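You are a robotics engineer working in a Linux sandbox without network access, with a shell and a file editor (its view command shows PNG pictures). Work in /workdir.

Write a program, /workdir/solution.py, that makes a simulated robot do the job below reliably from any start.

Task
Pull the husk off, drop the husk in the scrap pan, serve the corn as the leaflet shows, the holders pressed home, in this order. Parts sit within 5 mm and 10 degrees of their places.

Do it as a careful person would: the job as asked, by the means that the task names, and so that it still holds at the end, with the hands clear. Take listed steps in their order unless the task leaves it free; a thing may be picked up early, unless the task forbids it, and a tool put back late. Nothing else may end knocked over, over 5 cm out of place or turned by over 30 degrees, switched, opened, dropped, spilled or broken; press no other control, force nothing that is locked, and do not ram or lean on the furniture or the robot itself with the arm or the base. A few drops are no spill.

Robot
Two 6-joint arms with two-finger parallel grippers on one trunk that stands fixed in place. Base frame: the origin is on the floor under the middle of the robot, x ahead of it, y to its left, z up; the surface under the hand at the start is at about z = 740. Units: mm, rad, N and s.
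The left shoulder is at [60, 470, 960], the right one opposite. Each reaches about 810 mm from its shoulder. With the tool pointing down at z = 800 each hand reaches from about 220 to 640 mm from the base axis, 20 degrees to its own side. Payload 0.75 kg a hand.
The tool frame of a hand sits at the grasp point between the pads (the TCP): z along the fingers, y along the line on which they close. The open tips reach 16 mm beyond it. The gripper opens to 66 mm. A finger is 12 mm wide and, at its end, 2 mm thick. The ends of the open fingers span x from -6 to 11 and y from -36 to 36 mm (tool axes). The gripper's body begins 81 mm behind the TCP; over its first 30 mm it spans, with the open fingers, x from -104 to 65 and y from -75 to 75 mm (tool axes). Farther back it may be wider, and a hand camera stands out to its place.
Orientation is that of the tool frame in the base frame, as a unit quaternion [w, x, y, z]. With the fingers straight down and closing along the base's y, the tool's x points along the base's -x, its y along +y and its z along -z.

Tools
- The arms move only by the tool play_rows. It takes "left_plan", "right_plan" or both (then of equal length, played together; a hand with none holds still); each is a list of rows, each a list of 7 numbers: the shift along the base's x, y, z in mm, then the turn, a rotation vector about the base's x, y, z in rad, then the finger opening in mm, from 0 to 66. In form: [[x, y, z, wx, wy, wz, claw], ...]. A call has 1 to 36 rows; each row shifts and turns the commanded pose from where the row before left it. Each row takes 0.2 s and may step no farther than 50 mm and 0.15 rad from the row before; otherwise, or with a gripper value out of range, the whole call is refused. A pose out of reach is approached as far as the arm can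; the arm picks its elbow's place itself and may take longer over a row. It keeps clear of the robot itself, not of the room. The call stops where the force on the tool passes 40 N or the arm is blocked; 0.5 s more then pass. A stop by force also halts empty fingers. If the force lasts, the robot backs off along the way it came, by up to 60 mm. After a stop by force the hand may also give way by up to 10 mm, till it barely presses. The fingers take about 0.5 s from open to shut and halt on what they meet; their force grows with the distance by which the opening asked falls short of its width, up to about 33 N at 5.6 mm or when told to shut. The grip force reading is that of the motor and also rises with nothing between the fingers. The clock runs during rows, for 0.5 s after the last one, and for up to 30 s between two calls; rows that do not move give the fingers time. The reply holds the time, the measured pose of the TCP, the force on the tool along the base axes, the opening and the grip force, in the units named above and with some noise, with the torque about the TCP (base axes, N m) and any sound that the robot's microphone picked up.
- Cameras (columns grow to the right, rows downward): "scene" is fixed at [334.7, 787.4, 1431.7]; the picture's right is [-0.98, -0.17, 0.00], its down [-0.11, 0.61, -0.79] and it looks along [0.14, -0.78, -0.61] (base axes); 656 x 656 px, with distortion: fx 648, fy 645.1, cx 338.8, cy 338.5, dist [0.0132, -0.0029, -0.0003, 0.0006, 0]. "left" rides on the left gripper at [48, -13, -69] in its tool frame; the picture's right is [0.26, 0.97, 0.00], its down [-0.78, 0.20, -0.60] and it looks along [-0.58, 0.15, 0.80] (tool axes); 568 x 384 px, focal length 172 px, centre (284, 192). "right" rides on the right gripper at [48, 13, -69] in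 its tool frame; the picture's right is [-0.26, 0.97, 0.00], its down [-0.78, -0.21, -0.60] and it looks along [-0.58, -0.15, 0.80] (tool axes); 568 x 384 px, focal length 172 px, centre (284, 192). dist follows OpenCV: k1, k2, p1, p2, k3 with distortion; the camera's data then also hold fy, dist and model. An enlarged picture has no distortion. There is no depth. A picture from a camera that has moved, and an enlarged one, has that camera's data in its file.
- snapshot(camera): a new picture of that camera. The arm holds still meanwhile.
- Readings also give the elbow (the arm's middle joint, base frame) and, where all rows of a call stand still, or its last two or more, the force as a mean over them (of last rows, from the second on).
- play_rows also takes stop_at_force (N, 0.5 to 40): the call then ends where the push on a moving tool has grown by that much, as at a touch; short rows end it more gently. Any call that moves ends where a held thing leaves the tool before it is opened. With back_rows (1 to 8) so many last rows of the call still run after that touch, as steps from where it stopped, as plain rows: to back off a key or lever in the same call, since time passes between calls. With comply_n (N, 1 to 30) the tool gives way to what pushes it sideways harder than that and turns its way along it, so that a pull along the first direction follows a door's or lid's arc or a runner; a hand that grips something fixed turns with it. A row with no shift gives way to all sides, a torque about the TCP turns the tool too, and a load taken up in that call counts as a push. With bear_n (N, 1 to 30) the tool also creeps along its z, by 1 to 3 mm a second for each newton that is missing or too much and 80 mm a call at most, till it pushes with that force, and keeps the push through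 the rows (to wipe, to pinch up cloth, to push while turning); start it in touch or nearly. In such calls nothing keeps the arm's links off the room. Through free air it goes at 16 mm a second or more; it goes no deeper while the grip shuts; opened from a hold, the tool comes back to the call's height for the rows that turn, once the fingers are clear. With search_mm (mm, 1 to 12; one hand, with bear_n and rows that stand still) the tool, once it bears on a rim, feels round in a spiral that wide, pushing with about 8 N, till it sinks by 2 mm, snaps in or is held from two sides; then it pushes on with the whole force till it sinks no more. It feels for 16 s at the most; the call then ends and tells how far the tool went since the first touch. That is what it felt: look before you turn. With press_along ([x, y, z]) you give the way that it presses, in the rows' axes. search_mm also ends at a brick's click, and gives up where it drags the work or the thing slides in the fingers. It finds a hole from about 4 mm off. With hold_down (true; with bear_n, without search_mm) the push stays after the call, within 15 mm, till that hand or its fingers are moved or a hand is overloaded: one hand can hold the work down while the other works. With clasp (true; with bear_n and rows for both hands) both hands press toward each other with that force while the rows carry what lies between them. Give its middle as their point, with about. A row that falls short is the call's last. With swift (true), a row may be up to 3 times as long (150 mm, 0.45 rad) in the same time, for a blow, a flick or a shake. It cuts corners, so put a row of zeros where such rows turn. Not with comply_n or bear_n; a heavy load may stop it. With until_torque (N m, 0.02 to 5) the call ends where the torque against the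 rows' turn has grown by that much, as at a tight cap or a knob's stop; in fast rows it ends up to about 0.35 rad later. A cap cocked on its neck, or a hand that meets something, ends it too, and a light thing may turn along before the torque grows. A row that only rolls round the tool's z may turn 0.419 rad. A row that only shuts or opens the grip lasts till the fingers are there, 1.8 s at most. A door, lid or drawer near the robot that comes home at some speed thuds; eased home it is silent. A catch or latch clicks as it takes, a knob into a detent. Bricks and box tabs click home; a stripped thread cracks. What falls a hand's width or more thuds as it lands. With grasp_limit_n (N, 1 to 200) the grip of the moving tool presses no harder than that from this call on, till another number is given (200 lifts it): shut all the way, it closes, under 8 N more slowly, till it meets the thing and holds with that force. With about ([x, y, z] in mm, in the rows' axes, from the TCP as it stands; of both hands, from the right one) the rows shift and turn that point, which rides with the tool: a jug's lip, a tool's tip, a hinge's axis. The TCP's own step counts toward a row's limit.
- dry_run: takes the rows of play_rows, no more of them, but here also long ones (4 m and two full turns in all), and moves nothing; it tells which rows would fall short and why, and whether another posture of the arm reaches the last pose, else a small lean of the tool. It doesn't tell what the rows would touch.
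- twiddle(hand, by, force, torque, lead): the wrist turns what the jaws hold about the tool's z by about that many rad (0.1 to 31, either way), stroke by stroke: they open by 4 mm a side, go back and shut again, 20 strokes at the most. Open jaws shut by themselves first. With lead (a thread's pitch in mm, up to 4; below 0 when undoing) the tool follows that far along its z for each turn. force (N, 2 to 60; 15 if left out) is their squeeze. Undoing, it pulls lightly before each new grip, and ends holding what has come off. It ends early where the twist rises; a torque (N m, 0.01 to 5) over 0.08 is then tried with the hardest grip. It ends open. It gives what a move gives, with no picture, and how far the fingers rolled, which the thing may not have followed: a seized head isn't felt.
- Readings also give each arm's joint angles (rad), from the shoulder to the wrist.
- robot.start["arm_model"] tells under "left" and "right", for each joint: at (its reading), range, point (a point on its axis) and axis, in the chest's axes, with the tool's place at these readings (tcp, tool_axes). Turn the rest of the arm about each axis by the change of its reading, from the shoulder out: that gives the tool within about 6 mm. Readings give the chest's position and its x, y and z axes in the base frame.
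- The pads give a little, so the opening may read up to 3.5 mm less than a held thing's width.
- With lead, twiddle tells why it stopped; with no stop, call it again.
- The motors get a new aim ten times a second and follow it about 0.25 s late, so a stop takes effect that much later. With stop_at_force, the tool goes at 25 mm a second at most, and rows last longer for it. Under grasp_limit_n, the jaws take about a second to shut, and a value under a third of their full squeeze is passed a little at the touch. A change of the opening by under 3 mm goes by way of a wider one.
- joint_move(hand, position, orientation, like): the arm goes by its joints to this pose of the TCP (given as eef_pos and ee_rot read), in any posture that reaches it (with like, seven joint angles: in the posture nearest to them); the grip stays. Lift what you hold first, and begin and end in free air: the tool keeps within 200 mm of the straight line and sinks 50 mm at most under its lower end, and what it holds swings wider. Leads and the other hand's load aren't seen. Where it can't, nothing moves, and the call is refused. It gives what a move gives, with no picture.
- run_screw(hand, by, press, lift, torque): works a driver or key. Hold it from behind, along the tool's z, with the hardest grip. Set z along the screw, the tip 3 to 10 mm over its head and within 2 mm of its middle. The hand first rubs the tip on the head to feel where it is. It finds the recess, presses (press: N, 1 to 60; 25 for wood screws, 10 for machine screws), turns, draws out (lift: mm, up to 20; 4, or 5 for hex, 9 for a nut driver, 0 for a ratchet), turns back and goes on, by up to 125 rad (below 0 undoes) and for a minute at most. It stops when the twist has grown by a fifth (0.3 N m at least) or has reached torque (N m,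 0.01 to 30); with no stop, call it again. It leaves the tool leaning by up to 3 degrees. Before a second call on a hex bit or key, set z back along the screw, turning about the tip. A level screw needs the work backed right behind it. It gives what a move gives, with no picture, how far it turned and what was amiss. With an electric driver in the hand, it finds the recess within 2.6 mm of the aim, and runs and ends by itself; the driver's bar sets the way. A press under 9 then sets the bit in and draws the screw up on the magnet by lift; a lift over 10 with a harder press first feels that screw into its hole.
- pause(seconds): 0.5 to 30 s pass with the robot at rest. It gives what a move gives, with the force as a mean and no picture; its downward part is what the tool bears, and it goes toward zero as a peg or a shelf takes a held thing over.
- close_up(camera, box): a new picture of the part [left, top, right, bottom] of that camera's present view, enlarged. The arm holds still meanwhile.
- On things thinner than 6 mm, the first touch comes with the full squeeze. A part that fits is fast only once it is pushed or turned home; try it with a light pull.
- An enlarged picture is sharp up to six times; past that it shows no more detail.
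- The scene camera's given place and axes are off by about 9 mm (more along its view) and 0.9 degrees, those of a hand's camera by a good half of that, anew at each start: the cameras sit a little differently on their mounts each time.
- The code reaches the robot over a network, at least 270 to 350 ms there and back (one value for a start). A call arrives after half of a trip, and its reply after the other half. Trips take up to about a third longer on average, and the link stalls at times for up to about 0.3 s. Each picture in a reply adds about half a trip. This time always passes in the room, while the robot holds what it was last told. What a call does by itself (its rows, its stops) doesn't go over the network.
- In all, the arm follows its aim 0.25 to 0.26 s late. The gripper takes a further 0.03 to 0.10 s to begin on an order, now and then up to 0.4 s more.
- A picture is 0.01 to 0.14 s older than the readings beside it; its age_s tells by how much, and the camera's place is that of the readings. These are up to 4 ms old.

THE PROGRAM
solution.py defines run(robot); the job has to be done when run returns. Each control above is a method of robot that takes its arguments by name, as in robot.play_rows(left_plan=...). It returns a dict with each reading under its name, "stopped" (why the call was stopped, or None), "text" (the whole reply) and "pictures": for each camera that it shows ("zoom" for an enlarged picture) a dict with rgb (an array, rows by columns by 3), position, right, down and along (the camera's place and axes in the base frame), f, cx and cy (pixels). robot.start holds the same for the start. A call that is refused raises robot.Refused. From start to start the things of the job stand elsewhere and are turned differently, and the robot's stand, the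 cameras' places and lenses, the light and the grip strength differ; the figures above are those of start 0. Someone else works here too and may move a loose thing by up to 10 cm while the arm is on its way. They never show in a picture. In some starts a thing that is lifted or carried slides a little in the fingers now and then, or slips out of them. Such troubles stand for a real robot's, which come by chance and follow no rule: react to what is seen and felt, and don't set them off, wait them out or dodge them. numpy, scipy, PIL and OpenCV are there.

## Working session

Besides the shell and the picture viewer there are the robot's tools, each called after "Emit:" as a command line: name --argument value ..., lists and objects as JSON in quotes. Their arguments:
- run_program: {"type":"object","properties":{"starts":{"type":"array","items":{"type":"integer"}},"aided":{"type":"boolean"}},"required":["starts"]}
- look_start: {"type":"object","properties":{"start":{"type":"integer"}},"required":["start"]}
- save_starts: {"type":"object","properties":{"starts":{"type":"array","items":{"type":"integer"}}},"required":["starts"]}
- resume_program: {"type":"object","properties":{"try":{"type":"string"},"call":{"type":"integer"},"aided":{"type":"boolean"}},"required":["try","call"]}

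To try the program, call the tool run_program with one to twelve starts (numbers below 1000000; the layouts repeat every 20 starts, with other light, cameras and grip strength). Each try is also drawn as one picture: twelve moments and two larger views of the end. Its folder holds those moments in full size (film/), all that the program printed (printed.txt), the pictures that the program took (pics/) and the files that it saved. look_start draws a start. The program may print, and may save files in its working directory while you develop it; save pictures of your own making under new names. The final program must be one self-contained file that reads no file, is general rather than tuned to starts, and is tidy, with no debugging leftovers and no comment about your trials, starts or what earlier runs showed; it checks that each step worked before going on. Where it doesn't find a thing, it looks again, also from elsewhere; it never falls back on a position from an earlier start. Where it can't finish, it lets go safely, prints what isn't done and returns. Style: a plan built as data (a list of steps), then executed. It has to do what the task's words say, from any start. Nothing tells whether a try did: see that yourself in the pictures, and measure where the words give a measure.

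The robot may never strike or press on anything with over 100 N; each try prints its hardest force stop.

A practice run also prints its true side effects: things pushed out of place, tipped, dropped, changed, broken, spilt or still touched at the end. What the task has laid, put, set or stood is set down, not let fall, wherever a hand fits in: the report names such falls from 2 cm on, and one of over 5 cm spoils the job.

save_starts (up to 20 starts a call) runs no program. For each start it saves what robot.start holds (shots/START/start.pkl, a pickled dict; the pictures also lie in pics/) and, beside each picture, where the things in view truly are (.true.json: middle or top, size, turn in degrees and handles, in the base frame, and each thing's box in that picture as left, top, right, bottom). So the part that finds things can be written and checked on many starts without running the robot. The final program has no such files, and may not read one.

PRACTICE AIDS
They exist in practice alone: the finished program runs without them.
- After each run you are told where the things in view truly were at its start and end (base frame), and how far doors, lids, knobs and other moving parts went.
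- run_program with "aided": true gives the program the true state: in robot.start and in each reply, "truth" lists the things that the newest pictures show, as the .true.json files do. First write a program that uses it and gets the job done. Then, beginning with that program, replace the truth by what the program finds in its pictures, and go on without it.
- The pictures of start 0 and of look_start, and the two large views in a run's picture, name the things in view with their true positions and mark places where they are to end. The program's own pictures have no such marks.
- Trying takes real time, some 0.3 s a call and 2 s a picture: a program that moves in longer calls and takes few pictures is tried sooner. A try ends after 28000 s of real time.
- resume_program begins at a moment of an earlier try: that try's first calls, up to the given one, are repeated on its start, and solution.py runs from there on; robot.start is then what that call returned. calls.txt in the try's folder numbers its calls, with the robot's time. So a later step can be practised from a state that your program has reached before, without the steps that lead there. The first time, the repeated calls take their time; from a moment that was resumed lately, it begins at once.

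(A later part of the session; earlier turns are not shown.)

Emit:
run_program --starts '[40,41,42,47,51,58]' --aided true

```text
start 40: the program ran to its end; ended at 926 s after 485 calls; force stops 0; side effects: cob butter is still touched; picture: runs/021_start40/film.png
truly, at the start (base frame, mm): husk middle [330.0, 315.0, 778.0], turned -91.0 degrees; scrap pan inside top [529.0, -292.0, 744.0], turned 90.0 degrees; corn server middle [456.0, -31.0, 749.0], turned -87.0 degrees; trimmed cob middle [330.0, 248.0, 778.0], turned 91.0 degrees; trimmed cob middle [407.0, 257.0, 774.0], turned -95.0 degrees; trimmed cob middle [484.0, 257.0, 774.0], turned -95.0 degrees; trimmed cob middle [561.0, 257.0, 774.0], turned -96.0 degrees; butter crock middle [373.0, -386.0, 770.0], turned -94.0 degrees; corn holder middle [364.0, -182.0, 786.0], turned -94.0 degrees; corn holder middle [360.0, -228.0, 786.0], turned -94.0 degrees; corn holder middle [357.0, -274.0, 786.0], turned -94.0 degrees; corn holder middle [354.0, -319.0, 786.0], turned -94.0 degrees; corn holder middle [412.0, -185.0, 786.0], turned -94.0 degrees; corn holder middle [408.0, -231.0, 786.0], turned -94.0 degrees; corn holder middle [405.0, -277.0, 786.0], turned -94.0 degrees; corn holder middle [402.0, -323.0, 786.0], turned -94.0 degrees
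truly, at the end (base frame, mm): husk middle [529.0, -289.0, 771.0], turned 3.0 degrees; scrap pan inside top [529.0, -292.0, 744.0], turned 90.0 degrees; corn server middle [437.0, 2.0, 749.0], turned -88.0 degrees; trimmed cob middle [312.0, -3.0, 770.0], turned -125.0 degrees; trimmed cob middle [375.0, -1.0, 770.0], turned 2.0 degrees; trimmed cob middle [441.0, 2.0, 770.0], turned -125.0 degrees; trimmed cob middle [503.0, 5.0, 770.0], turned 2.0 degrees; butter crock middle [391.0, -387.0, 1032.0], turned -9.0 degrees; corn holder middle [317.0, -88.0, 770.0], turned -177.0 degrees; corn holder middle [379.0, -86.0, 770.0], turned -178.0 degrees; corn holder middle [445.0, -83.0, 770.0], turned -178.0 degrees; corn holder middle [506.0, -80.0, 770.0], turned -178.0 degrees; corn holder middle [307.0, 82.0, 770.0], turned -160.0 degrees; corn holder middle [371.0, 84.0, 770.0], turned -177.0 degrees; corn holder middle [438.0, 87.0, 770.0], turned -2.0 degrees; corn holder middle [500.0, 90.0, 770.0], turned -179.0 degrees
[924s #484] FAILED set the butter crock in the ring Trouble('the server was not found')

start 41: the program ran to its end; ended at 181 s after 84 calls; force stops 0; side effects: cob/husk is still touched; picture: runs/021_start41/film.png
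truly, at the start (base frame, mm): husk middle [336.0, 329.0, 778.0], turned -96.0 degrees; scrap pan inside top [527.0, -286.0, 744.0], turned 80.0 degrees; corn server middle [455.0, 10.0, 749.0], turned -94.0 degrees; trimmed cob middle [330.0, 262.0, 778.0], turned 86.0 degrees; trimmed cob middle [408.0, 265.0, 774.0], turned -100.0 degrees; trimmed cob middle [484.0, 258.0, 774.0], turned -100.0 degrees; trimmed cob middle [561.0, 252.0, 774.0], turned -100.0 degrees; butter crock middle [354.0, -389.0, 770.0], turned -93.0 degrees; corn holder middle [341.0, -185.0, 786.0], turned -93.0 degrees; corn holder middle [339.0, -231.0, 786.0], turned -93.0 degrees; corn holder middle [336.0, -277.0, 786.0], turned -93.0 degrees; corn holder middle [334.0, -323.0, 786.0], turned -93.0 degrees; corn holder middle [389.0, -188.0, 786.0], turned -93.0 degrees; corn holder middle [387.0, -234.0, 786.0], turned -93.0 degrees; corn holder middle [384.0, -279.0, 786.0], turned -93.0 degrees; corn holder middle [382.0, -325.0, 786.0], turned -93.0 degrees
truly, at the end (base frame, mm): husk middle [340.0, -262.0, 901.0], turned 58.0 degrees; scrap pan inside top [527.0, -286.0, 744.0], turned 80.0 degrees; corn server middle [455.0, 10.0, 749.0], turned -94.0 degrees; trimmed cob middle [334.0, 262.0, 775.0], turned 174.0 degrees; trimmed cob middle [408.0, 265.0, 774.0], turned -93.0 degrees; trimmed cob middle [484.0, 258.0, 774.0], turned -93.0 degrees; trimmed cob middle [561.0, 252.0, 774.0], turned -93.0 degrees; corn holder middle [341.0, -185.0, 786.0], turned -93.0 degrees; corn holder middle [339.0, -231.0, 786.0], turned -93.0 degrees; corn holder middle [336.0, -277.0, 786.0], turned -93.0 degrees; corn holder middle [389.0, -188.0, 786.0], turned -93.0 degrees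; corn holder middle [387.0, -234.0, 786.0], turned -93.0 degrees; corn holder middle [384.0, -279.0, 786.0], turned -93.0 degrees; holder board middle [359.0, -291.0, 758.0], turned -93.0 degrees; scrap pan middle [527.0, -286.0, 765.0], turned -100.0 degrees; cob board middle [449.0, 299.0, 748.0], turned -95.0 degrees
[180s #83] FAILED drop the husk in the scrap pan Trouble('the pan was not found')

start 42: the program ran to its end; ended at 104 s after 43 calls; force stops 0; side effects: cob/husk is still touched; picture: runs/021_start42/film.png
truly, at the start (base frame, mm): husk middle [330.0, 315.0, 778.0], turned -91.0 degrees; scrap pan inside top [524.0, -285.0, 744.0], turned 92.0 degrees; corn server middle [433.0, 5.0, 749.0], turned -88.0 degrees; trimmed cob middle [330.0, 248.0, 778.0], turned 91.0 degrees; trimmed cob middle [407.0, 257.0, 774.0], turned -95.0 degrees; trimmed cob middle [484.0, 257.0, 774.0], turned -95.0 degrees; trimmed cob middle [561.0, 257.0, 774.0], turned -96.0 degrees; butter crock middle [368.0, -376.0, 770.0], turned -89.0 degrees; corn holder middle [340.0, -173.0, 786.0], turned -89.0 degrees; corn holder middle [341.0, -219.0, 786.0], turned -89.0 degrees; corn holder middle [342.0, -265.0, 786.0], turned -89.0 degrees; corn holder middle [343.0, -311.0, 786.0], turned -89.0 degrees; corn holder middle [388.0, -172.0, 786.0], turned -89.0 degrees; corn holder middle [389.0, -218.0, 786.0], turned -89.0 degrees; corn holder middle [390.0, -264.0, 786.0], turned -89.0 degrees; corn holder middle [391.0, -310.0, 786.0], turned -89.0 degrees
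truly, at the end (base frame, mm): husk middle [329.0, 315.0, 778.0], turned -173.0 degrees; scrap pan inside top [524.0, -285.0, 744.0], turned 92.0 degrees; corn server middle [433.0, 5.0, 749.0], turned -88.0 degrees; trimmed cob middle [329.0, 248.0, 778.0], turned -177.0 degrees; trimmed cob middle [407.0, 257.0, 774.0], turned -125.0 degrees; trimmed cob middle [484.0, 257.0, 774.0], turned -125.0 degrees; trimmed cob middle [561.0, 257.0, 774.0], turned -125.0 degrees; butter crock middle [368.0, -376.0, 770.0], turned -89.0 degrees; corn holder middle [340.0, -173.0, 786.0], turned -89.0 degrees; corn holder middle [341.0, -219.0, 786.0], turned -89.0 degrees; corn holder middle [342.0, -265.0, 786.0], turned -89.0 degrees; corn holder middle [343.0, -311.0, 786.0], turned -89.0 degrees; corn holder middle [388.0, -172.0, 786.0], turned -89.0 degrees; corn holder middle [389.0, -218.0, 786.0], turned -89.0 degrees; corn holder middle [390.0, -264.0, 786.0], turned -89.0 degrees; corn holder middle [391.0, -310.0, 786.0], turned -89.0 degrees
[103s #42] FAILED pull the husk off Trouble('the right hand cannot reach the bare end of the cob')

start 47: the program ran to its end; ended at 501 s after 271 calls; force stops 0; side effects: cob holder1 is still touched; cob holder5 is still touched; picture: runs/021_start47/film.png
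truly, at the start (base frame, mm): husk middle [330.0, 315.0, 778.0], turned -91.0 degrees; scrap pan inside top [528.0, -280.0, 744.0], turned 89.0 degrees; corn server middle [451.0, 12.0, 749.0], turned -75.0 degrees; trimmed cob middle [330.0, 248.0, 778.0], turned 91.0 degrees; trimmed cob middle [407.0, 257.0, 774.0], turned -95.0 degrees; trimmed cob middle [484.0, 257.0, 774.0], turned -95.0 degrees; trimmed cob middle [561.0, 257.0, 774.0], turned -96.0 degrees; butter crock middle [353.0, -391.0, 770.0], turned -94.0 degrees; corn holder middle [344.0, -187.0, 786.0], turned -94.0 degrees; corn holder middle [341.0, -233.0, 786.0], turned -94.0 degrees; corn holder middle [337.0, -279.0, 786.0], turned -94.0 degrees; corn holder middle [334.0, -325.0, 786.0], turned -94.0 degrees; corn holder middle [392.0, -191.0, 786.0], turned -94.0 degrees; corn holder middle [389.0, -237.0, 786.0], turned -94.0 degrees; corn holder middle [385.0, -282.0, 786.0], turned -94.0 degrees; corn holder middle [382.0, -328.0, 786.0], turned -94.0 degrees
truly, at the end (base frame, mm): husk middle [531.0, -274.0, 771.0], turned -180.0 degrees; corn server middle [452.0, 12.0, 749.0], turned -75.0 degrees; trimmed cob middle [330.0, -20.0, 771.0], turned -165.0 degrees; trimmed cob middle [395.0, -8.0, 770.0], turned -165.0 degrees; trimmed cob middle [484.0, 257.0, 774.0], turned -43.0 degrees; trimmed cob middle [561.0, 257.0, 774.0], turned -43.0 degrees; butter crock middle [353.0, -391.0, 770.0], turned -94.0 degrees; corn holder middle [341.0, -235.0, 823.0], turned -95.0 degrees; corn holder middle [337.0, -279.0, 786.0], turned -94.0 degrees; corn holder middle [334.0, -325.0, 786.0], turned -94.0 degrees; corn holder middle [309.0, 62.0, 770.0], turned 1.0 degrees;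 corn holder middle [370.0, 99.0, 813.0], turned -27.0 degrees; corn holder middle [385.0, -283.0, 786.0], turned -94.0 degrees; corn holder middle [382.0, -328.0, 786.0], turned -94.0 degrees; holder board middle [360.0, -294.0, 758.0], turned -94.0 degrees; scrap pan middle [528.0, -280.0, 765.0], turned -91.0 degrees
[500s #270] FAILED press the holders of cob 2 home Trouble('the left hand has no room beside the cob')

start 51: the program ran to its end; ended at 454 s after 246 calls; force stops 0; side effects: cob holder1 is still touched; cob holder5 is still touched; picture: runs/021_start51/film.png
truly, at the start (base frame, mm): husk middle [340.0, 366.0, 778.0], turned -100.0 degrees; scrap pan inside top [530.0, -290.0, 744.0], turned 90.0 degrees; corn server middle [448.0, -32.0, 749.0], turned -88.0 degrees; trimmed cob middle [329.0, 300.0, 778.0], turned 82.0 degrees; trimmed cob middle [406.0, 297.0, 774.0], turned -105.0 degrees; trimmed cob middle [482.0, 284.0, 774.0], turned -105.0 degrees; trimmed cob middle [559.0, 272.0, 774.0], turned -105.0 degrees; butter crock middle [374.0, -389.0, 770.0], turned -87.0 degrees; corn holder middle [341.0, -187.0, 786.0], turned -87.0 degrees; corn holder middle [343.0, -233.0, 786.0], turned -87.0 degrees; corn holder middle [345.0, -279.0, 786.0], turned -87.0 degrees; corn holder middle [347.0, -325.0, 786.0], turned -87.0 degrees; corn holder middle [389.0, -185.0, 786.0], turned -87.0 degrees; corn holder middle [391.0, -231.0, 786.0], turned -87.0 degrees; corn holder middle [393.0, -277.0, 786.0], turned -87.0 degrees; corn holder middle [395.0, -323.0, 786.0], turned -87.0 degrees
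truly, at the end (base frame, mm): husk middle [537.0, -291.0, 770.0], turned 2.0 degrees; corn server middle [436.0, 3.0, 749.0], turned -91.0 degrees; trimmed cob middle [311.0, 4.0, 771.0], turned 0.0 degrees; trimmed cob middle [373.0, 11.0, 771.0], turned -1.0 degrees; trimmed cob middle [482.0, 284.0, 774.0], turned -45.0 degrees; trimmed cob middle [559.0, 272.0, 774.0], turned -45.0 degrees; butter crock middle [374.0, -389.0, 770.0], turned -87.0 degrees; corn holder middle [312.0, -81.0, 770.0], turned -180.0 degrees; corn holder middle [374.0, -102.0, 772.0], turned 177.0 degrees; corn holder middle [345.0, -279.0, 786.0], turned -87.0 degrees; corn holder middle [348.0, -325.0, 786.0], turned -87.0 degrees; corn holder middle [311.0, 89.0, 771.0], turned 0.0 degrees; corn holder middle [374.0, 117.0, 776.0], turned 163.0 degrees; corn holder middle [395.0, -323.0, 786.0], turned -87.0 degrees; holder board middle [370.0, -291.0, 758.0], turned -87.0 degrees; cob board middle [450.0, 328.0, 748.0], turned -99.0 degrees
[453s #245] FAILED press the holders of cob 2 home Trouble('the left hand does not see the hole in the cob')

start 58: the program ran to its end; ended at 261 s after 133 calls; force stops 0; side effects: cob is still touched; picture: runs/021_start58/film.png
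truly, at the start (base frame, mm): husk middle [330.0, 315.0, 778.0], turned -91.0 degrees; scrap pan inside top [514.0, -273.0, 744.0], turned 91.0 degrees; corn server middle [454.0, -13.0, 749.0], turned -93.0 degrees; trimmed cob middle [330.0, 248.0, 778.0], turned 91.0 degrees; trimmed cob middle [407.0, 257.0, 774.0], turned -95.0 degrees; trimmed cob middle [484.0, 257.0, 774.0], turned -95.0 degrees; trimmed cob middle [561.0, 257.0, 774.0], turned -96.0 degrees; butter crock middle [360.0, -371.0, 770.0], turned -91.0 degrees; corn holder middle [340.0, -167.0, 786.0], turned -91.0 degrees; corn holder middle [339.0, -213.0, 786.0], turned -91.0 degrees; corn holder middle [338.0, -259.0, 786.0], turned -91.0 degrees; corn holder middle [337.0, -305.0, 786.0], turned -91.0 degrees; corn holder middle [388.0, -169.0, 786.0], turned -91.0 degrees; corn holder middle [387.0, -215.0, 786.0], turned -91.0 degrees; corn holder middle [386.0, -260.0, 786.0], turned -91.0 degrees; corn holder middle [385.0, -306.0, 786.0], turned -91.0 degrees
truly, at the end (base frame, mm): husk middle [521.0, -267.0, 771.0], turned 0.0 degrees; scrap pan inside top [514.0, -273.0, 744.0], turned 91.0 degrees; corn server middle [456.0, 22.0, 749.0], turned -95.0 degrees; trimmed cob middle [346.0, 323.0, 948.0], turned -52.0 degrees; trimmed cob middle [407.0, 257.0, 774.0], turned -55.0 degrees; trimmed cob middle [484.0, 257.0, 774.0], turned -55.0 degrees; trimmed cob middle [561.0, 257.0, 774.0], turned -55.0 degrees; butter crock middle [360.0, -371.0, 770.0], turned -91.0 degrees; corn holder middle [340.0, -167.0, 786.0], turned -91.0 degrees; corn holder middle [339.0, -213.0, 786.0], turned -91.0 degrees; corn holder middle [338.0, -259.0, 786.0], turned -91.0 degrees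; corn holder middle [337.0, -305.0, 786.0], turned -91.0 degrees; corn holder middle [388.0, -169.0, 786.0], turned -91.0 degrees; corn holder middle [387.0, -215.0, 786.0], turned -91.0 degrees; corn holder middle [386.0, -260.0, 786.0], turned -91.0 degrees; corn holder middle [385.0, -306.0, 786.0], turned -91.0 degrees
[260s #132] FAILED lay cob 1 in its groove Trouble('the server is not where it stood')
```

```bash
cd /workdir; wc -l src/*.py; cat src/a_geom.py src/b_arm.py
```

```text
  147 src/a_geom.py
  271 src/b_arm.py
  239 src/c_view.py
  144 src/d_server.py
  213 src/e_things.py
  110 src/f_scene.py
   53 src/g_grips.py
   69 src/m_survey.py
  251 src/n_handle.py
   93 src/p_husk.py
  202 src/q_serve.py
  210 src/r_holders.py
   44 src/y_plan.py
 2046 total
import copy
import itertools

import cv2
import numpy as np
from scipy.optimize import least_squares
from scipy.spatial.transform import Rotation

DEG = np.pi / 180
TABLE = 740.0
UP = np.array([0.0, 0.0, 1.0])


class Trouble(Exception):
    """A step did not work out."""


# ---------------------------------------------------------------- geometry

def vec(*values):
    return np.array(values, float)


def unit(v):
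    return v / (np.linalg.norm(v, axis=-1, keepdims=True) + 1e-12)


def turn(w):
    return cv2.Rodrigues(np.asarray(w, float))[0]


def rot_y(a):
    c, s = np.cos(a), np.sin(a)
    return np.array([[c, 0, s], [0, 1, 0], [-s, 0, c]])


def rot_z(a):
    c, s = np.cos(a), np.sin(a)
    return np.array([[c, -s, 0], [s, c, 0], [0, 0, 1]])


def rotvec(R):
    return Rotation.from_matrix(R).as_rotvec()


def level(heading):
    """The level unit vector with this heading."""
    return vec(np.cos(heading), np.sin(heading), 0)


def heading_of(v):
    return np.arctan2(v[1], v[0])


def wrap(a):
    return (a + np.pi) % (2 * np.pi) - np.pi


class Pose:
    """A rigid frame: origin p, axes in the columns of R."""

    def __init__(self, p, R):
        self.p, self.R = np.asarray(p, float), R

    def __mul__(self, other):
        return Pose(self.p + self.R @ other.p, self.R @ other.R)

    def inverse(self):
        return Pose(-self.R.T @ self.p, self.R.T)

    def outer(self, points):
        return np.asarray(points) @ self.R.T + self.p

    def inner(self, points):
        return (np.asarray(points) - self.p) @ self.R

    def shifted(self, d):
        return Pose(self.p + d, self.R)

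    def nudged(self, x):
        """Shifted by x[:3] and turned about its own origin by x[3:6]."""
        return Pose(self.p + x[:3], turn(x[3:6]) @ self.R)

    def towards(self, other, t):
        return self.nudged(t * np.r_[other.p - self.p, rotvec(other.R @ self.R.T)])


def tool_axes(heading, lean, bank=0.0, camera_up=True):
    """Fingers lean from straight down toward a heading and are banked about that heading."""
    R = rot_z(heading) @ turn([bank, 0, 0]) @ rot_y(-lean) @ np.diag([1.0, -1.0, -1.0])
    return R if camera_up else R @ rot_z(np.pi)


# ---------------------------------------------------------------- arm model

SHOULDER = {"left": vec(60, 470, 960), "right": vec(60, -470, 960)}
MIRROR = {"left": vec(-1, 1, 1, -1, 1, -1), "right": np.ones(6)}
UPPER_ARM, FOREARM, HAND = vec(59.55, 0, 300), 300.0, 199.7
JOINT_LOW = vec(-3.05, -1.81, 0.035, -3.05, -1.83, -3.05)
JOINT_HIGH = vec(3.05, 1.22, 3.10, 3.05, 2.19, 3.05)


def arm_frames(side, q):
    """Elbow, wrist and the frames along the arm at joint angles q."""
    q = q * MIRROR[side]
    waist = rot_z(q[0])
    elbow = SHOULDER[side] + waist @ rot_y(q[1]) @ UPPER_ARM
    forearm = waist @ rot_y(q[1] + q[2]) @ rot_z(q[3])
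    wrist = elbow + forearm[:, 2] * FOREARM
    R = forearm @ rot_y(q[4]) @ rot_z(q[5])
    return waist, elbow, forearm, wrist, Pose(wrist + R[:, 2] * HAND, R)


def forward(side, q):
    return arm_frames(side, q)[-1]


def inverse(side, pose):
    """Joint angles for a tool pose (elbow up, wrist bent down), or None beyond the reach."""
    w = pose.p - pose.R[:, 2] * HAND - SHOULDER[side]
    d, upper = np.linalg.norm(w), np.linalg.norm(UPPER_ARM)
    if not 100 < d < upper + FOREARM:
        return None
    crank = np.arctan2(UPPER_ARM[0], UPPER_ARM[2])
    first = np.arctan2(np.hypot(w[0], w[1]), w[2]) - np.arccos(
        (upper ** 2 + d ** 2 - FOREARM ** 2) / (2 * upper * d))
    bend = np.pi - np.arccos((upper ** 2 + FOREARM ** 2 - d ** 2) / (2 * upper * FOREARM))
    M = (rot_z(heading_of(w)) @ rot_y(first + bend)).T @ pose.R
    return MIRROR[side] * vec(heading_of(w), first - crank, bend + crank, np.arctan2(M[1, 2], M[0, 2]),
                              np.arccos(np.clip(M[2, 2], -1, 1)), np.arctan2(M[2, 1], -M[2, 0]))


def joint_torques(side, q, force=None, at=None, load=0.0):
    """Torques (N m) on the joints from a force at a point, or else from gravity with a load (kg) in the hand."""
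    waist, elbow, forearm, wrist, tool = arm_frames(side, q)
    shoulder = SHOULDER[side]
    axes = np.array([UP, waist[:, 1], waist[:, 1], forearm[:, 2], forearm[:, 1], tool.R[:, 2]])
    pivots = np.array([shoulder, shoulder, elbow, wrist, wrist, wrist])
    if force is not None:
        pushes = [(force, at, 6)]
    else:
        masses = [(0.8, shoulder + 0.7 * (elbow - shoulder), 2), (0.75, elbow + 0.6 * (wrist - elbow), 3),
                  (0.95, tool.outer([-8, 0, -115]), 6), (load, tool.p, 6)]
        pushes = [(-9.81 * mass * UP, point, joints) for mass, point, joints in masses]
    torques = sum((np.cross(point - pivots, f) * axes).sum(1) * (np.arange(6) < joints)
                  for f, point, joints in pushes)
    return torques * MIRROR[side] / 1000


# ---------------------------------------------------------------- arm control

SAG = vec(0, 2.75, 2.0, 22, 22, 22) / 1000        # rad per N m of gravity
SLACK = vec(4.5, 3.5, 8, 3.2, 3.2, 3.2) / 1000    # rad by which a joint trails its command
SLACK_PER_TORQUE = vec(0, 1.23, 0, 0, 0, 0) / 1000
JOINT_READINGS = [0, 1, 3, 4, 5, 6]
HAND_CORNERS = np.array([(x, s * y, z) for s in (-1, 1) for x, y, z in
                         [(3, 36, 16), (65, 35, -78), (-102, 25, -96), (-111, 25, -117), (25, 75, -81),
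                          (-25, 75, -81), (45, 45, -210), (-45, 45, -210)]])
WRIST_OVER_TRUNK = ([150, 204, 205], [900, 866, 0])      # at these x, the robot keeps its wrists above these z
SAFE_Z = TABLE + 105      # nothing within reach on the table is as high
INWARD = {"left": -1, "right": 1}      # the way along y in which each hand faces the other
PARKED = {side: Pose(vec(340, -330 * way, 950), tool_axes(way * 90 * DEG, 10 * DEG)) for side, way in INWARD.items()}


class Arm:
    """One arm: its calibration, its readings, and commands that allow for sag and friction."""

    def __init__(self, side, reply):
        self.side = side
        self.offset = np.zeros(6)      # true joint angles less their readings
        self.drift = np.zeros(6)       # what sag and friction do beyond their model
        self.way = np.zeros(6)         # the way in which each joint last moved
        self.thing = self.held = None  # what the hand holds, and its pose in the tool's frame
        self.bound = False             # what it holds is fast to something else
        self.rise = 0.3                # mm above a hole at which its spikes go in
        self.gains = np.ones(3)        # for the red, green and blue of its camera
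        self.astray = True             # the robot's command is not known exactly
        self.read(reply)
        self.claw = min(66.0, self.width)
        self.command = self.reading.copy()
        self.lens = View(reply["pictures"][side])
        self.mount = self.given_mount = self.read_pose.inverse() * self.lens.pose

    def read(self, reply):
        w, x, y, z = reply[self.side + "_ee_rot"]
        self.read_pose = Pose(reply[self.side + "_eef_pos"], Rotation.from_quat([x, y, z, w]).as_matrix())
        self.reading = np.array(reply[self.side + "_joint angles"])[JOINT_READINGS]
        self.width = reply[self.side + "_gripper_width"]
        self.force = np.array(reply[self.side + "_contact_force"])
        # The reading of the TCP is finer than those of the joints.
        at = forward(self.side, self.reading).p
        J = 1000 * np.array([joint_torques(self.side, self.reading, way, at) for way in np.eye(3)])
        self.reading += J.T @ np.linalg.solve(J @ J.T + 150 ** 2 * np.eye(3), self.read_pose.p - at)

    @property
    def q(self):
        return self.reading + self.offset

    @property
    def pose(self):
        """Where the tool truly is."""
        return forward(self.side, self.q)

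    def solve(self, pose, margin=0.05):
        """True joint angles for a pose, or None if it is not well within reach."""
        q = inverse(self.side, pose)
        if q is None or q[4] < 0.15 or q[2] < 0.3 + margin:
            return None
        read = q - self.offset
        x, _, z = arm_frames(self.side, read)[3]
        if z < np.interp(x, *WRIST_OVER_TRUNK):
            return None
        return q if np.all(read > JOINT_LOW + margin) and np.all(read < JOINT_HIGH - margin) else None

    def line(self, *poses, start=None):
        """Joint path that takes the tool in straight lines through these poses."""
        path = [self.q if start is None else start]
        for pose in poses:
            first = forward(self.side, path[-1])
            span = np.linalg.norm(pose.p - first.p) / 12 + np.linalg.norm(rotvec(pose.R @ first.R.T)) / 0.06
            for t in np.linspace(0, 1, int(span) + 2)[1:]:
                q = inverse(self.side, first.towards(pose, t))
                if q is None or np.abs(q - path[-1]).max() > 1.0:
                    raise Trouble(f"the {self.side} hand cannot follow a line to {pose.p.round()}")
                path.append(q)
        return path

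    def lowest(self, pose):
        cargo = [self.held.outer(self.thing.kind.points)] if self.thing else []
        return pose.outer(np.vstack([HAND_CORNERS, *cargo]))[:, 2].min()

    def raised(self, pose, floor=SAFE_Z):
        """The pose lifted until the hand clears the floor, and drawn in if it must be."""
        pose = pose.shifted(UP * max(0, floor - self.lowest(pose)))
        inward = unit((SHOULDER[self.side] - pose.p) * [1, 1, 0])
        for mm in range(0, 100, 4):
            if self.solve(pose.shifted(mm * inward), 0.02) is not None:
                return pose.shifted(mm * inward)
        raise Trouble(f"the {self.side} hand cannot pass over {pose.p.round()}")

    def route(self, pose, floor=SAFE_Z):
        """Joint path to a pose: straight up, over everything on the table, and straight down."""
        if self.solve(pose, 0.02) is None:
            raise Trouble(f"the {self.side} hand cannot reach {pose.p.round()}")
        path = self.line(self.raised(self.pose, floor))
        first, last = path[-1], inverse(self.side, self.raised(pose, floor))
        for q in np.linspace(first, last, int(np.abs(last - first).max() / 0.1) + 2)[1:]:
            path.append(inverse(self.side, self.raised(forward(self.side, q), floor)))
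        return path + self.line(pose, start=last)[1:]

    def lag(self, q, way):
        """How far the command must lie beyond joint angles q while the joints move in these ways."""
        torque = joint_torques(self.side, q, load=self.thing.kind.mass if self.thing else 0)
        return -SAG * torque + way * (SLACK + SLACK_PER_TORQUE * np.abs(torque))

    def timed(self, path, speed):
        """Resamples a joint path into one point a row, easing in and out."""
        dense = [path[0]]
        for q in path[1:]:
            dense += list(np.linspace(dense[-1], q, int(np.abs(q - dense[-1]).max() / 0.05) + 2)[1:])
        poses = [forward(self.side, q) for q in dense]
        steps = [max(np.linalg.norm(b.p - a.p) / (speed / 5), np.linalg.norm(rotvec(b.R @ a.R.T)) / 0.115,
                     np.abs(qb - qa).max() / 0.16, 1e-6)
                 for a, b, qa, qb in zip(poses, poses[1:], dense, dense[1:])]
        rows = np.r_[0, np.cumsum(steps)]
        count = int(np.ceil(rows[-1] + 1.8))
        pace = np.minimum(np.minimum(0.55 * np.arange(1, count + 1), 0.3 * np.arange(count, 0, -1)), 1)
        return [np.array([np.interp(t, rows, column) for column in np.array(dense).T])
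                for t in np.cumsum(pace) / pace.sum() * rows[-1]]

    def commands(self, points):
        """The commanded joint angles that make the arm pass through these true ones."""
        out = []
        for before, q in zip([self.q] + points, points):
            self.way = np.where(np.abs(q - before) > 2e-4, np.sign(q - before), self.way)
            out.append(q - self.offset + self.drift + self.lag(q, self.way))
        return out

    def step(self, change):
        """The command that moves the joints by a small change, across their slack if they turn back."""
        way = np.where(np.abs(change) > 3e-4, np.sign(change), self.way)
        command = self.command + change + self.lag(self.q, way) - self.lag(self.q, self.way)
        self.way = way
        return command

    def learn(self, before):
        """After a move through free air: notes what the model missed in the joints that have moved."""
        missed = self.command - self.reading - self.lag(self.q, self.way)
        moved = (self.q - before) * self.way > 0.001
        self.drift = np.clip(np.where(moved, 0.3 * self.drift + 0.7 * missed, self.drift), -0.03, 0.03)

    def rows(self, commands):
        """Rows for play_rows that lead from the present command through these."""
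        out = []
        for q in commands:
            a, b = forward(self.side, self.command), forward(self.side, q)
            step = np.r_[b.p - a.p, rotvec(b.R @ a.R.T)]
            parts = int(max(np.linalg.norm(step[:3]) / 49, np.linalg.norm(step[3:]) / 0.148)) + 1
            out += [[*map(float, step / parts), float(self.claw)]] * parts
            self.command = q
        return out


class Rig:
    """The robot with both arms."""

    def __init__(self, robot):
        self.robot = robot
        self.left, self.right = Arm("left", robot.start), Arm("right", robot.start)
        self.arms = (self.left, self.right)
        self.snaps = 0      # how many have been heard

    def note(self, reply):
        for arm in self.arms:
            arm.read(reply)
        self.reply = reply
        self.snaps += reply["text"].count("snap")

    def sync(self, arm, q):
        """Moves by the joints to true angles q, after which the command is known exactly."""
        command = q - arm.offset + arm.lag(q, 0)
        pose = forward(arm.side, command)
        x, y, z, w = Rotation.from_matrix(pose.R).as_quat()
        self.note(self.robot.joint_move(hand=arm.side, position=pose.p.tolist(), orientation=[w, x, y, z],
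                                        like=np.insert(command, 2, 0).tolist()))
        arm.command, arm.way, arm.astray = command, np.zeros(6), False

    def play(self, commands, hold=0):
        """Plays the commands of one or both arms together; hold adds rows that stand still."""
        plans = {arm: arm.rows(qs) for arm, qs in commands.items()}
        length = max(len(rows) for rows in plans.values()) + hold
        for arm, rows in plans.items():
            rows += [[0.0] * 6 + [float(arm.claw)]] * (length - len(rows))
        for first in range(0, length, 36):
            self.note(self.robot.play_rows(**{arm.side + "_plan": rows[first:first + 36]
                                              for arm, rows in plans.items()}))
            if self.reply["stopped"] or "out of reach" in self.reply["text"]:
                for arm in plans:
                    arm.command, arm.astray = arm.reading + arm.drift + arm.lag(arm.q, 0), True
                raise Trouble(f"a move was cut short: {self.reply['stopped'] or 'out of reach'}")

    def ease(self, commands):
        """Takes one or both arms to commands that lie close by."""
        self.play({arm: [arm.command + (q - arm.command) * t for t in (0.5, 0.9, 1)] for arm, q in commands.items()})

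    def follow(self, paths, speed=170, free=True):
        """Takes one or both arms along joint paths; free tells that they touch nothing."""
        before = {arm: arm.q for arm in paths}
        points = {arm: arm.timed(path, speed) for arm, path in paths.items()}
        self.play({arm: arm.commands(qs) for arm, qs in points.items()})
        for arm, qs in points.items():
            if free:
                arm.learn(qs[-4] if len(qs) > 6 else before[arm])

    def move(self, arm, *poses, speed=170, free=True):
        self.follow({arm: arm.line(*poses)}, speed, free)

    def go(self, arm, pose, alone=True):
        """Takes a hand to a pose by way of free air; the other one gives way unless they work together."""
        if alone:
            self.give_way(arm, pose)
        if arm.astray:
            self.move(arm, arm.raised(arm.pose), speed=100, free=False)
            self.sync(arm, arm.q)
        self.follow({arm: arm.route(pose)}, 200)

    def give_way(self, arm, pose):
        """Parks the other hand if it is near a pose to which this one will go."""
        if (self.other(arm).pose.p[1] - pose.p[1]) * INWARD[arm.side] < 270:
            self.park(self.other(arm))

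    def park(self, arm):
        if np.linalg.norm(arm.pose.p - PARKED[arm.side].p) > 25:
            self.go(arm, PARKED[arm.side], alone=False)

    def other(self, arm):
        return self.left if arm is self.right else self.right

    def settle(self, arm, pose, within=1.2, tries=4):
        """Corrects what friction has left of the error to a pose."""
        goal = inverse(arm.side, pose)
        for _ in range(tries):
            if np.linalg.norm(arm.pose.p - pose.p) < within and np.abs(goal - arm.q).max() < 0.015:
                break
            before, error = arm.q, goal - arm.q
            self.ease({arm: arm.step(error * (np.abs(error) > vec(1, 1, 1.2, 2.5, 2.5, 5) / 1000))})
            arm.learn(before)

    def grip(self, arm, width):
        """Opens or shuts the fingers and returns the opening."""
        arm.claw = width
        self.play({arm: []}, hold=1)
        return arm.width

    def look(self, arm=None, box=None):
        """A picture from a hand's camera (with its true pose) or from the scene camera."""
        name = arm.side if arm else "scene"
        if box is None:
            picture = self.robot.snapshot(camera=name)["pictures"][name]
        else:
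            picture = self.robot.close_up(camera=name, box=[int(b) for b in box])["pictures"]["zoom"]
        view = View(picture)
        if arm:
            arm.reading = inverse(arm.side, view.pose * arm.given_mount.inverse())
            view.arm, view.reading, view.width = arm, arm.reading, arm.width
            view.pose = arm.pose * arm.mount
            view.balance(arm.gains)
            if arm.thing:
                view.cargo = (arm.pose * arm.held).outer(arm.thing.kind.points)
        return view

    def look_closely(self, arm, points):
        """An enlarged picture of the place round these points."""
        pixels = arm.lens.pixel((arm.pose * arm.mount).inner(points))
        size = vec(arm.lens.breadth, arm.lens.height)
        half = size / 2 * np.clip((np.ptp(pixels, axis=0) / size).max(), 0.2, 1)
        middle = np.clip((pixels.min(0) + pixels.max(0)) / 2, half, size - half)
        return self.look(arm, np.r_[middle - half, middle + half])
```

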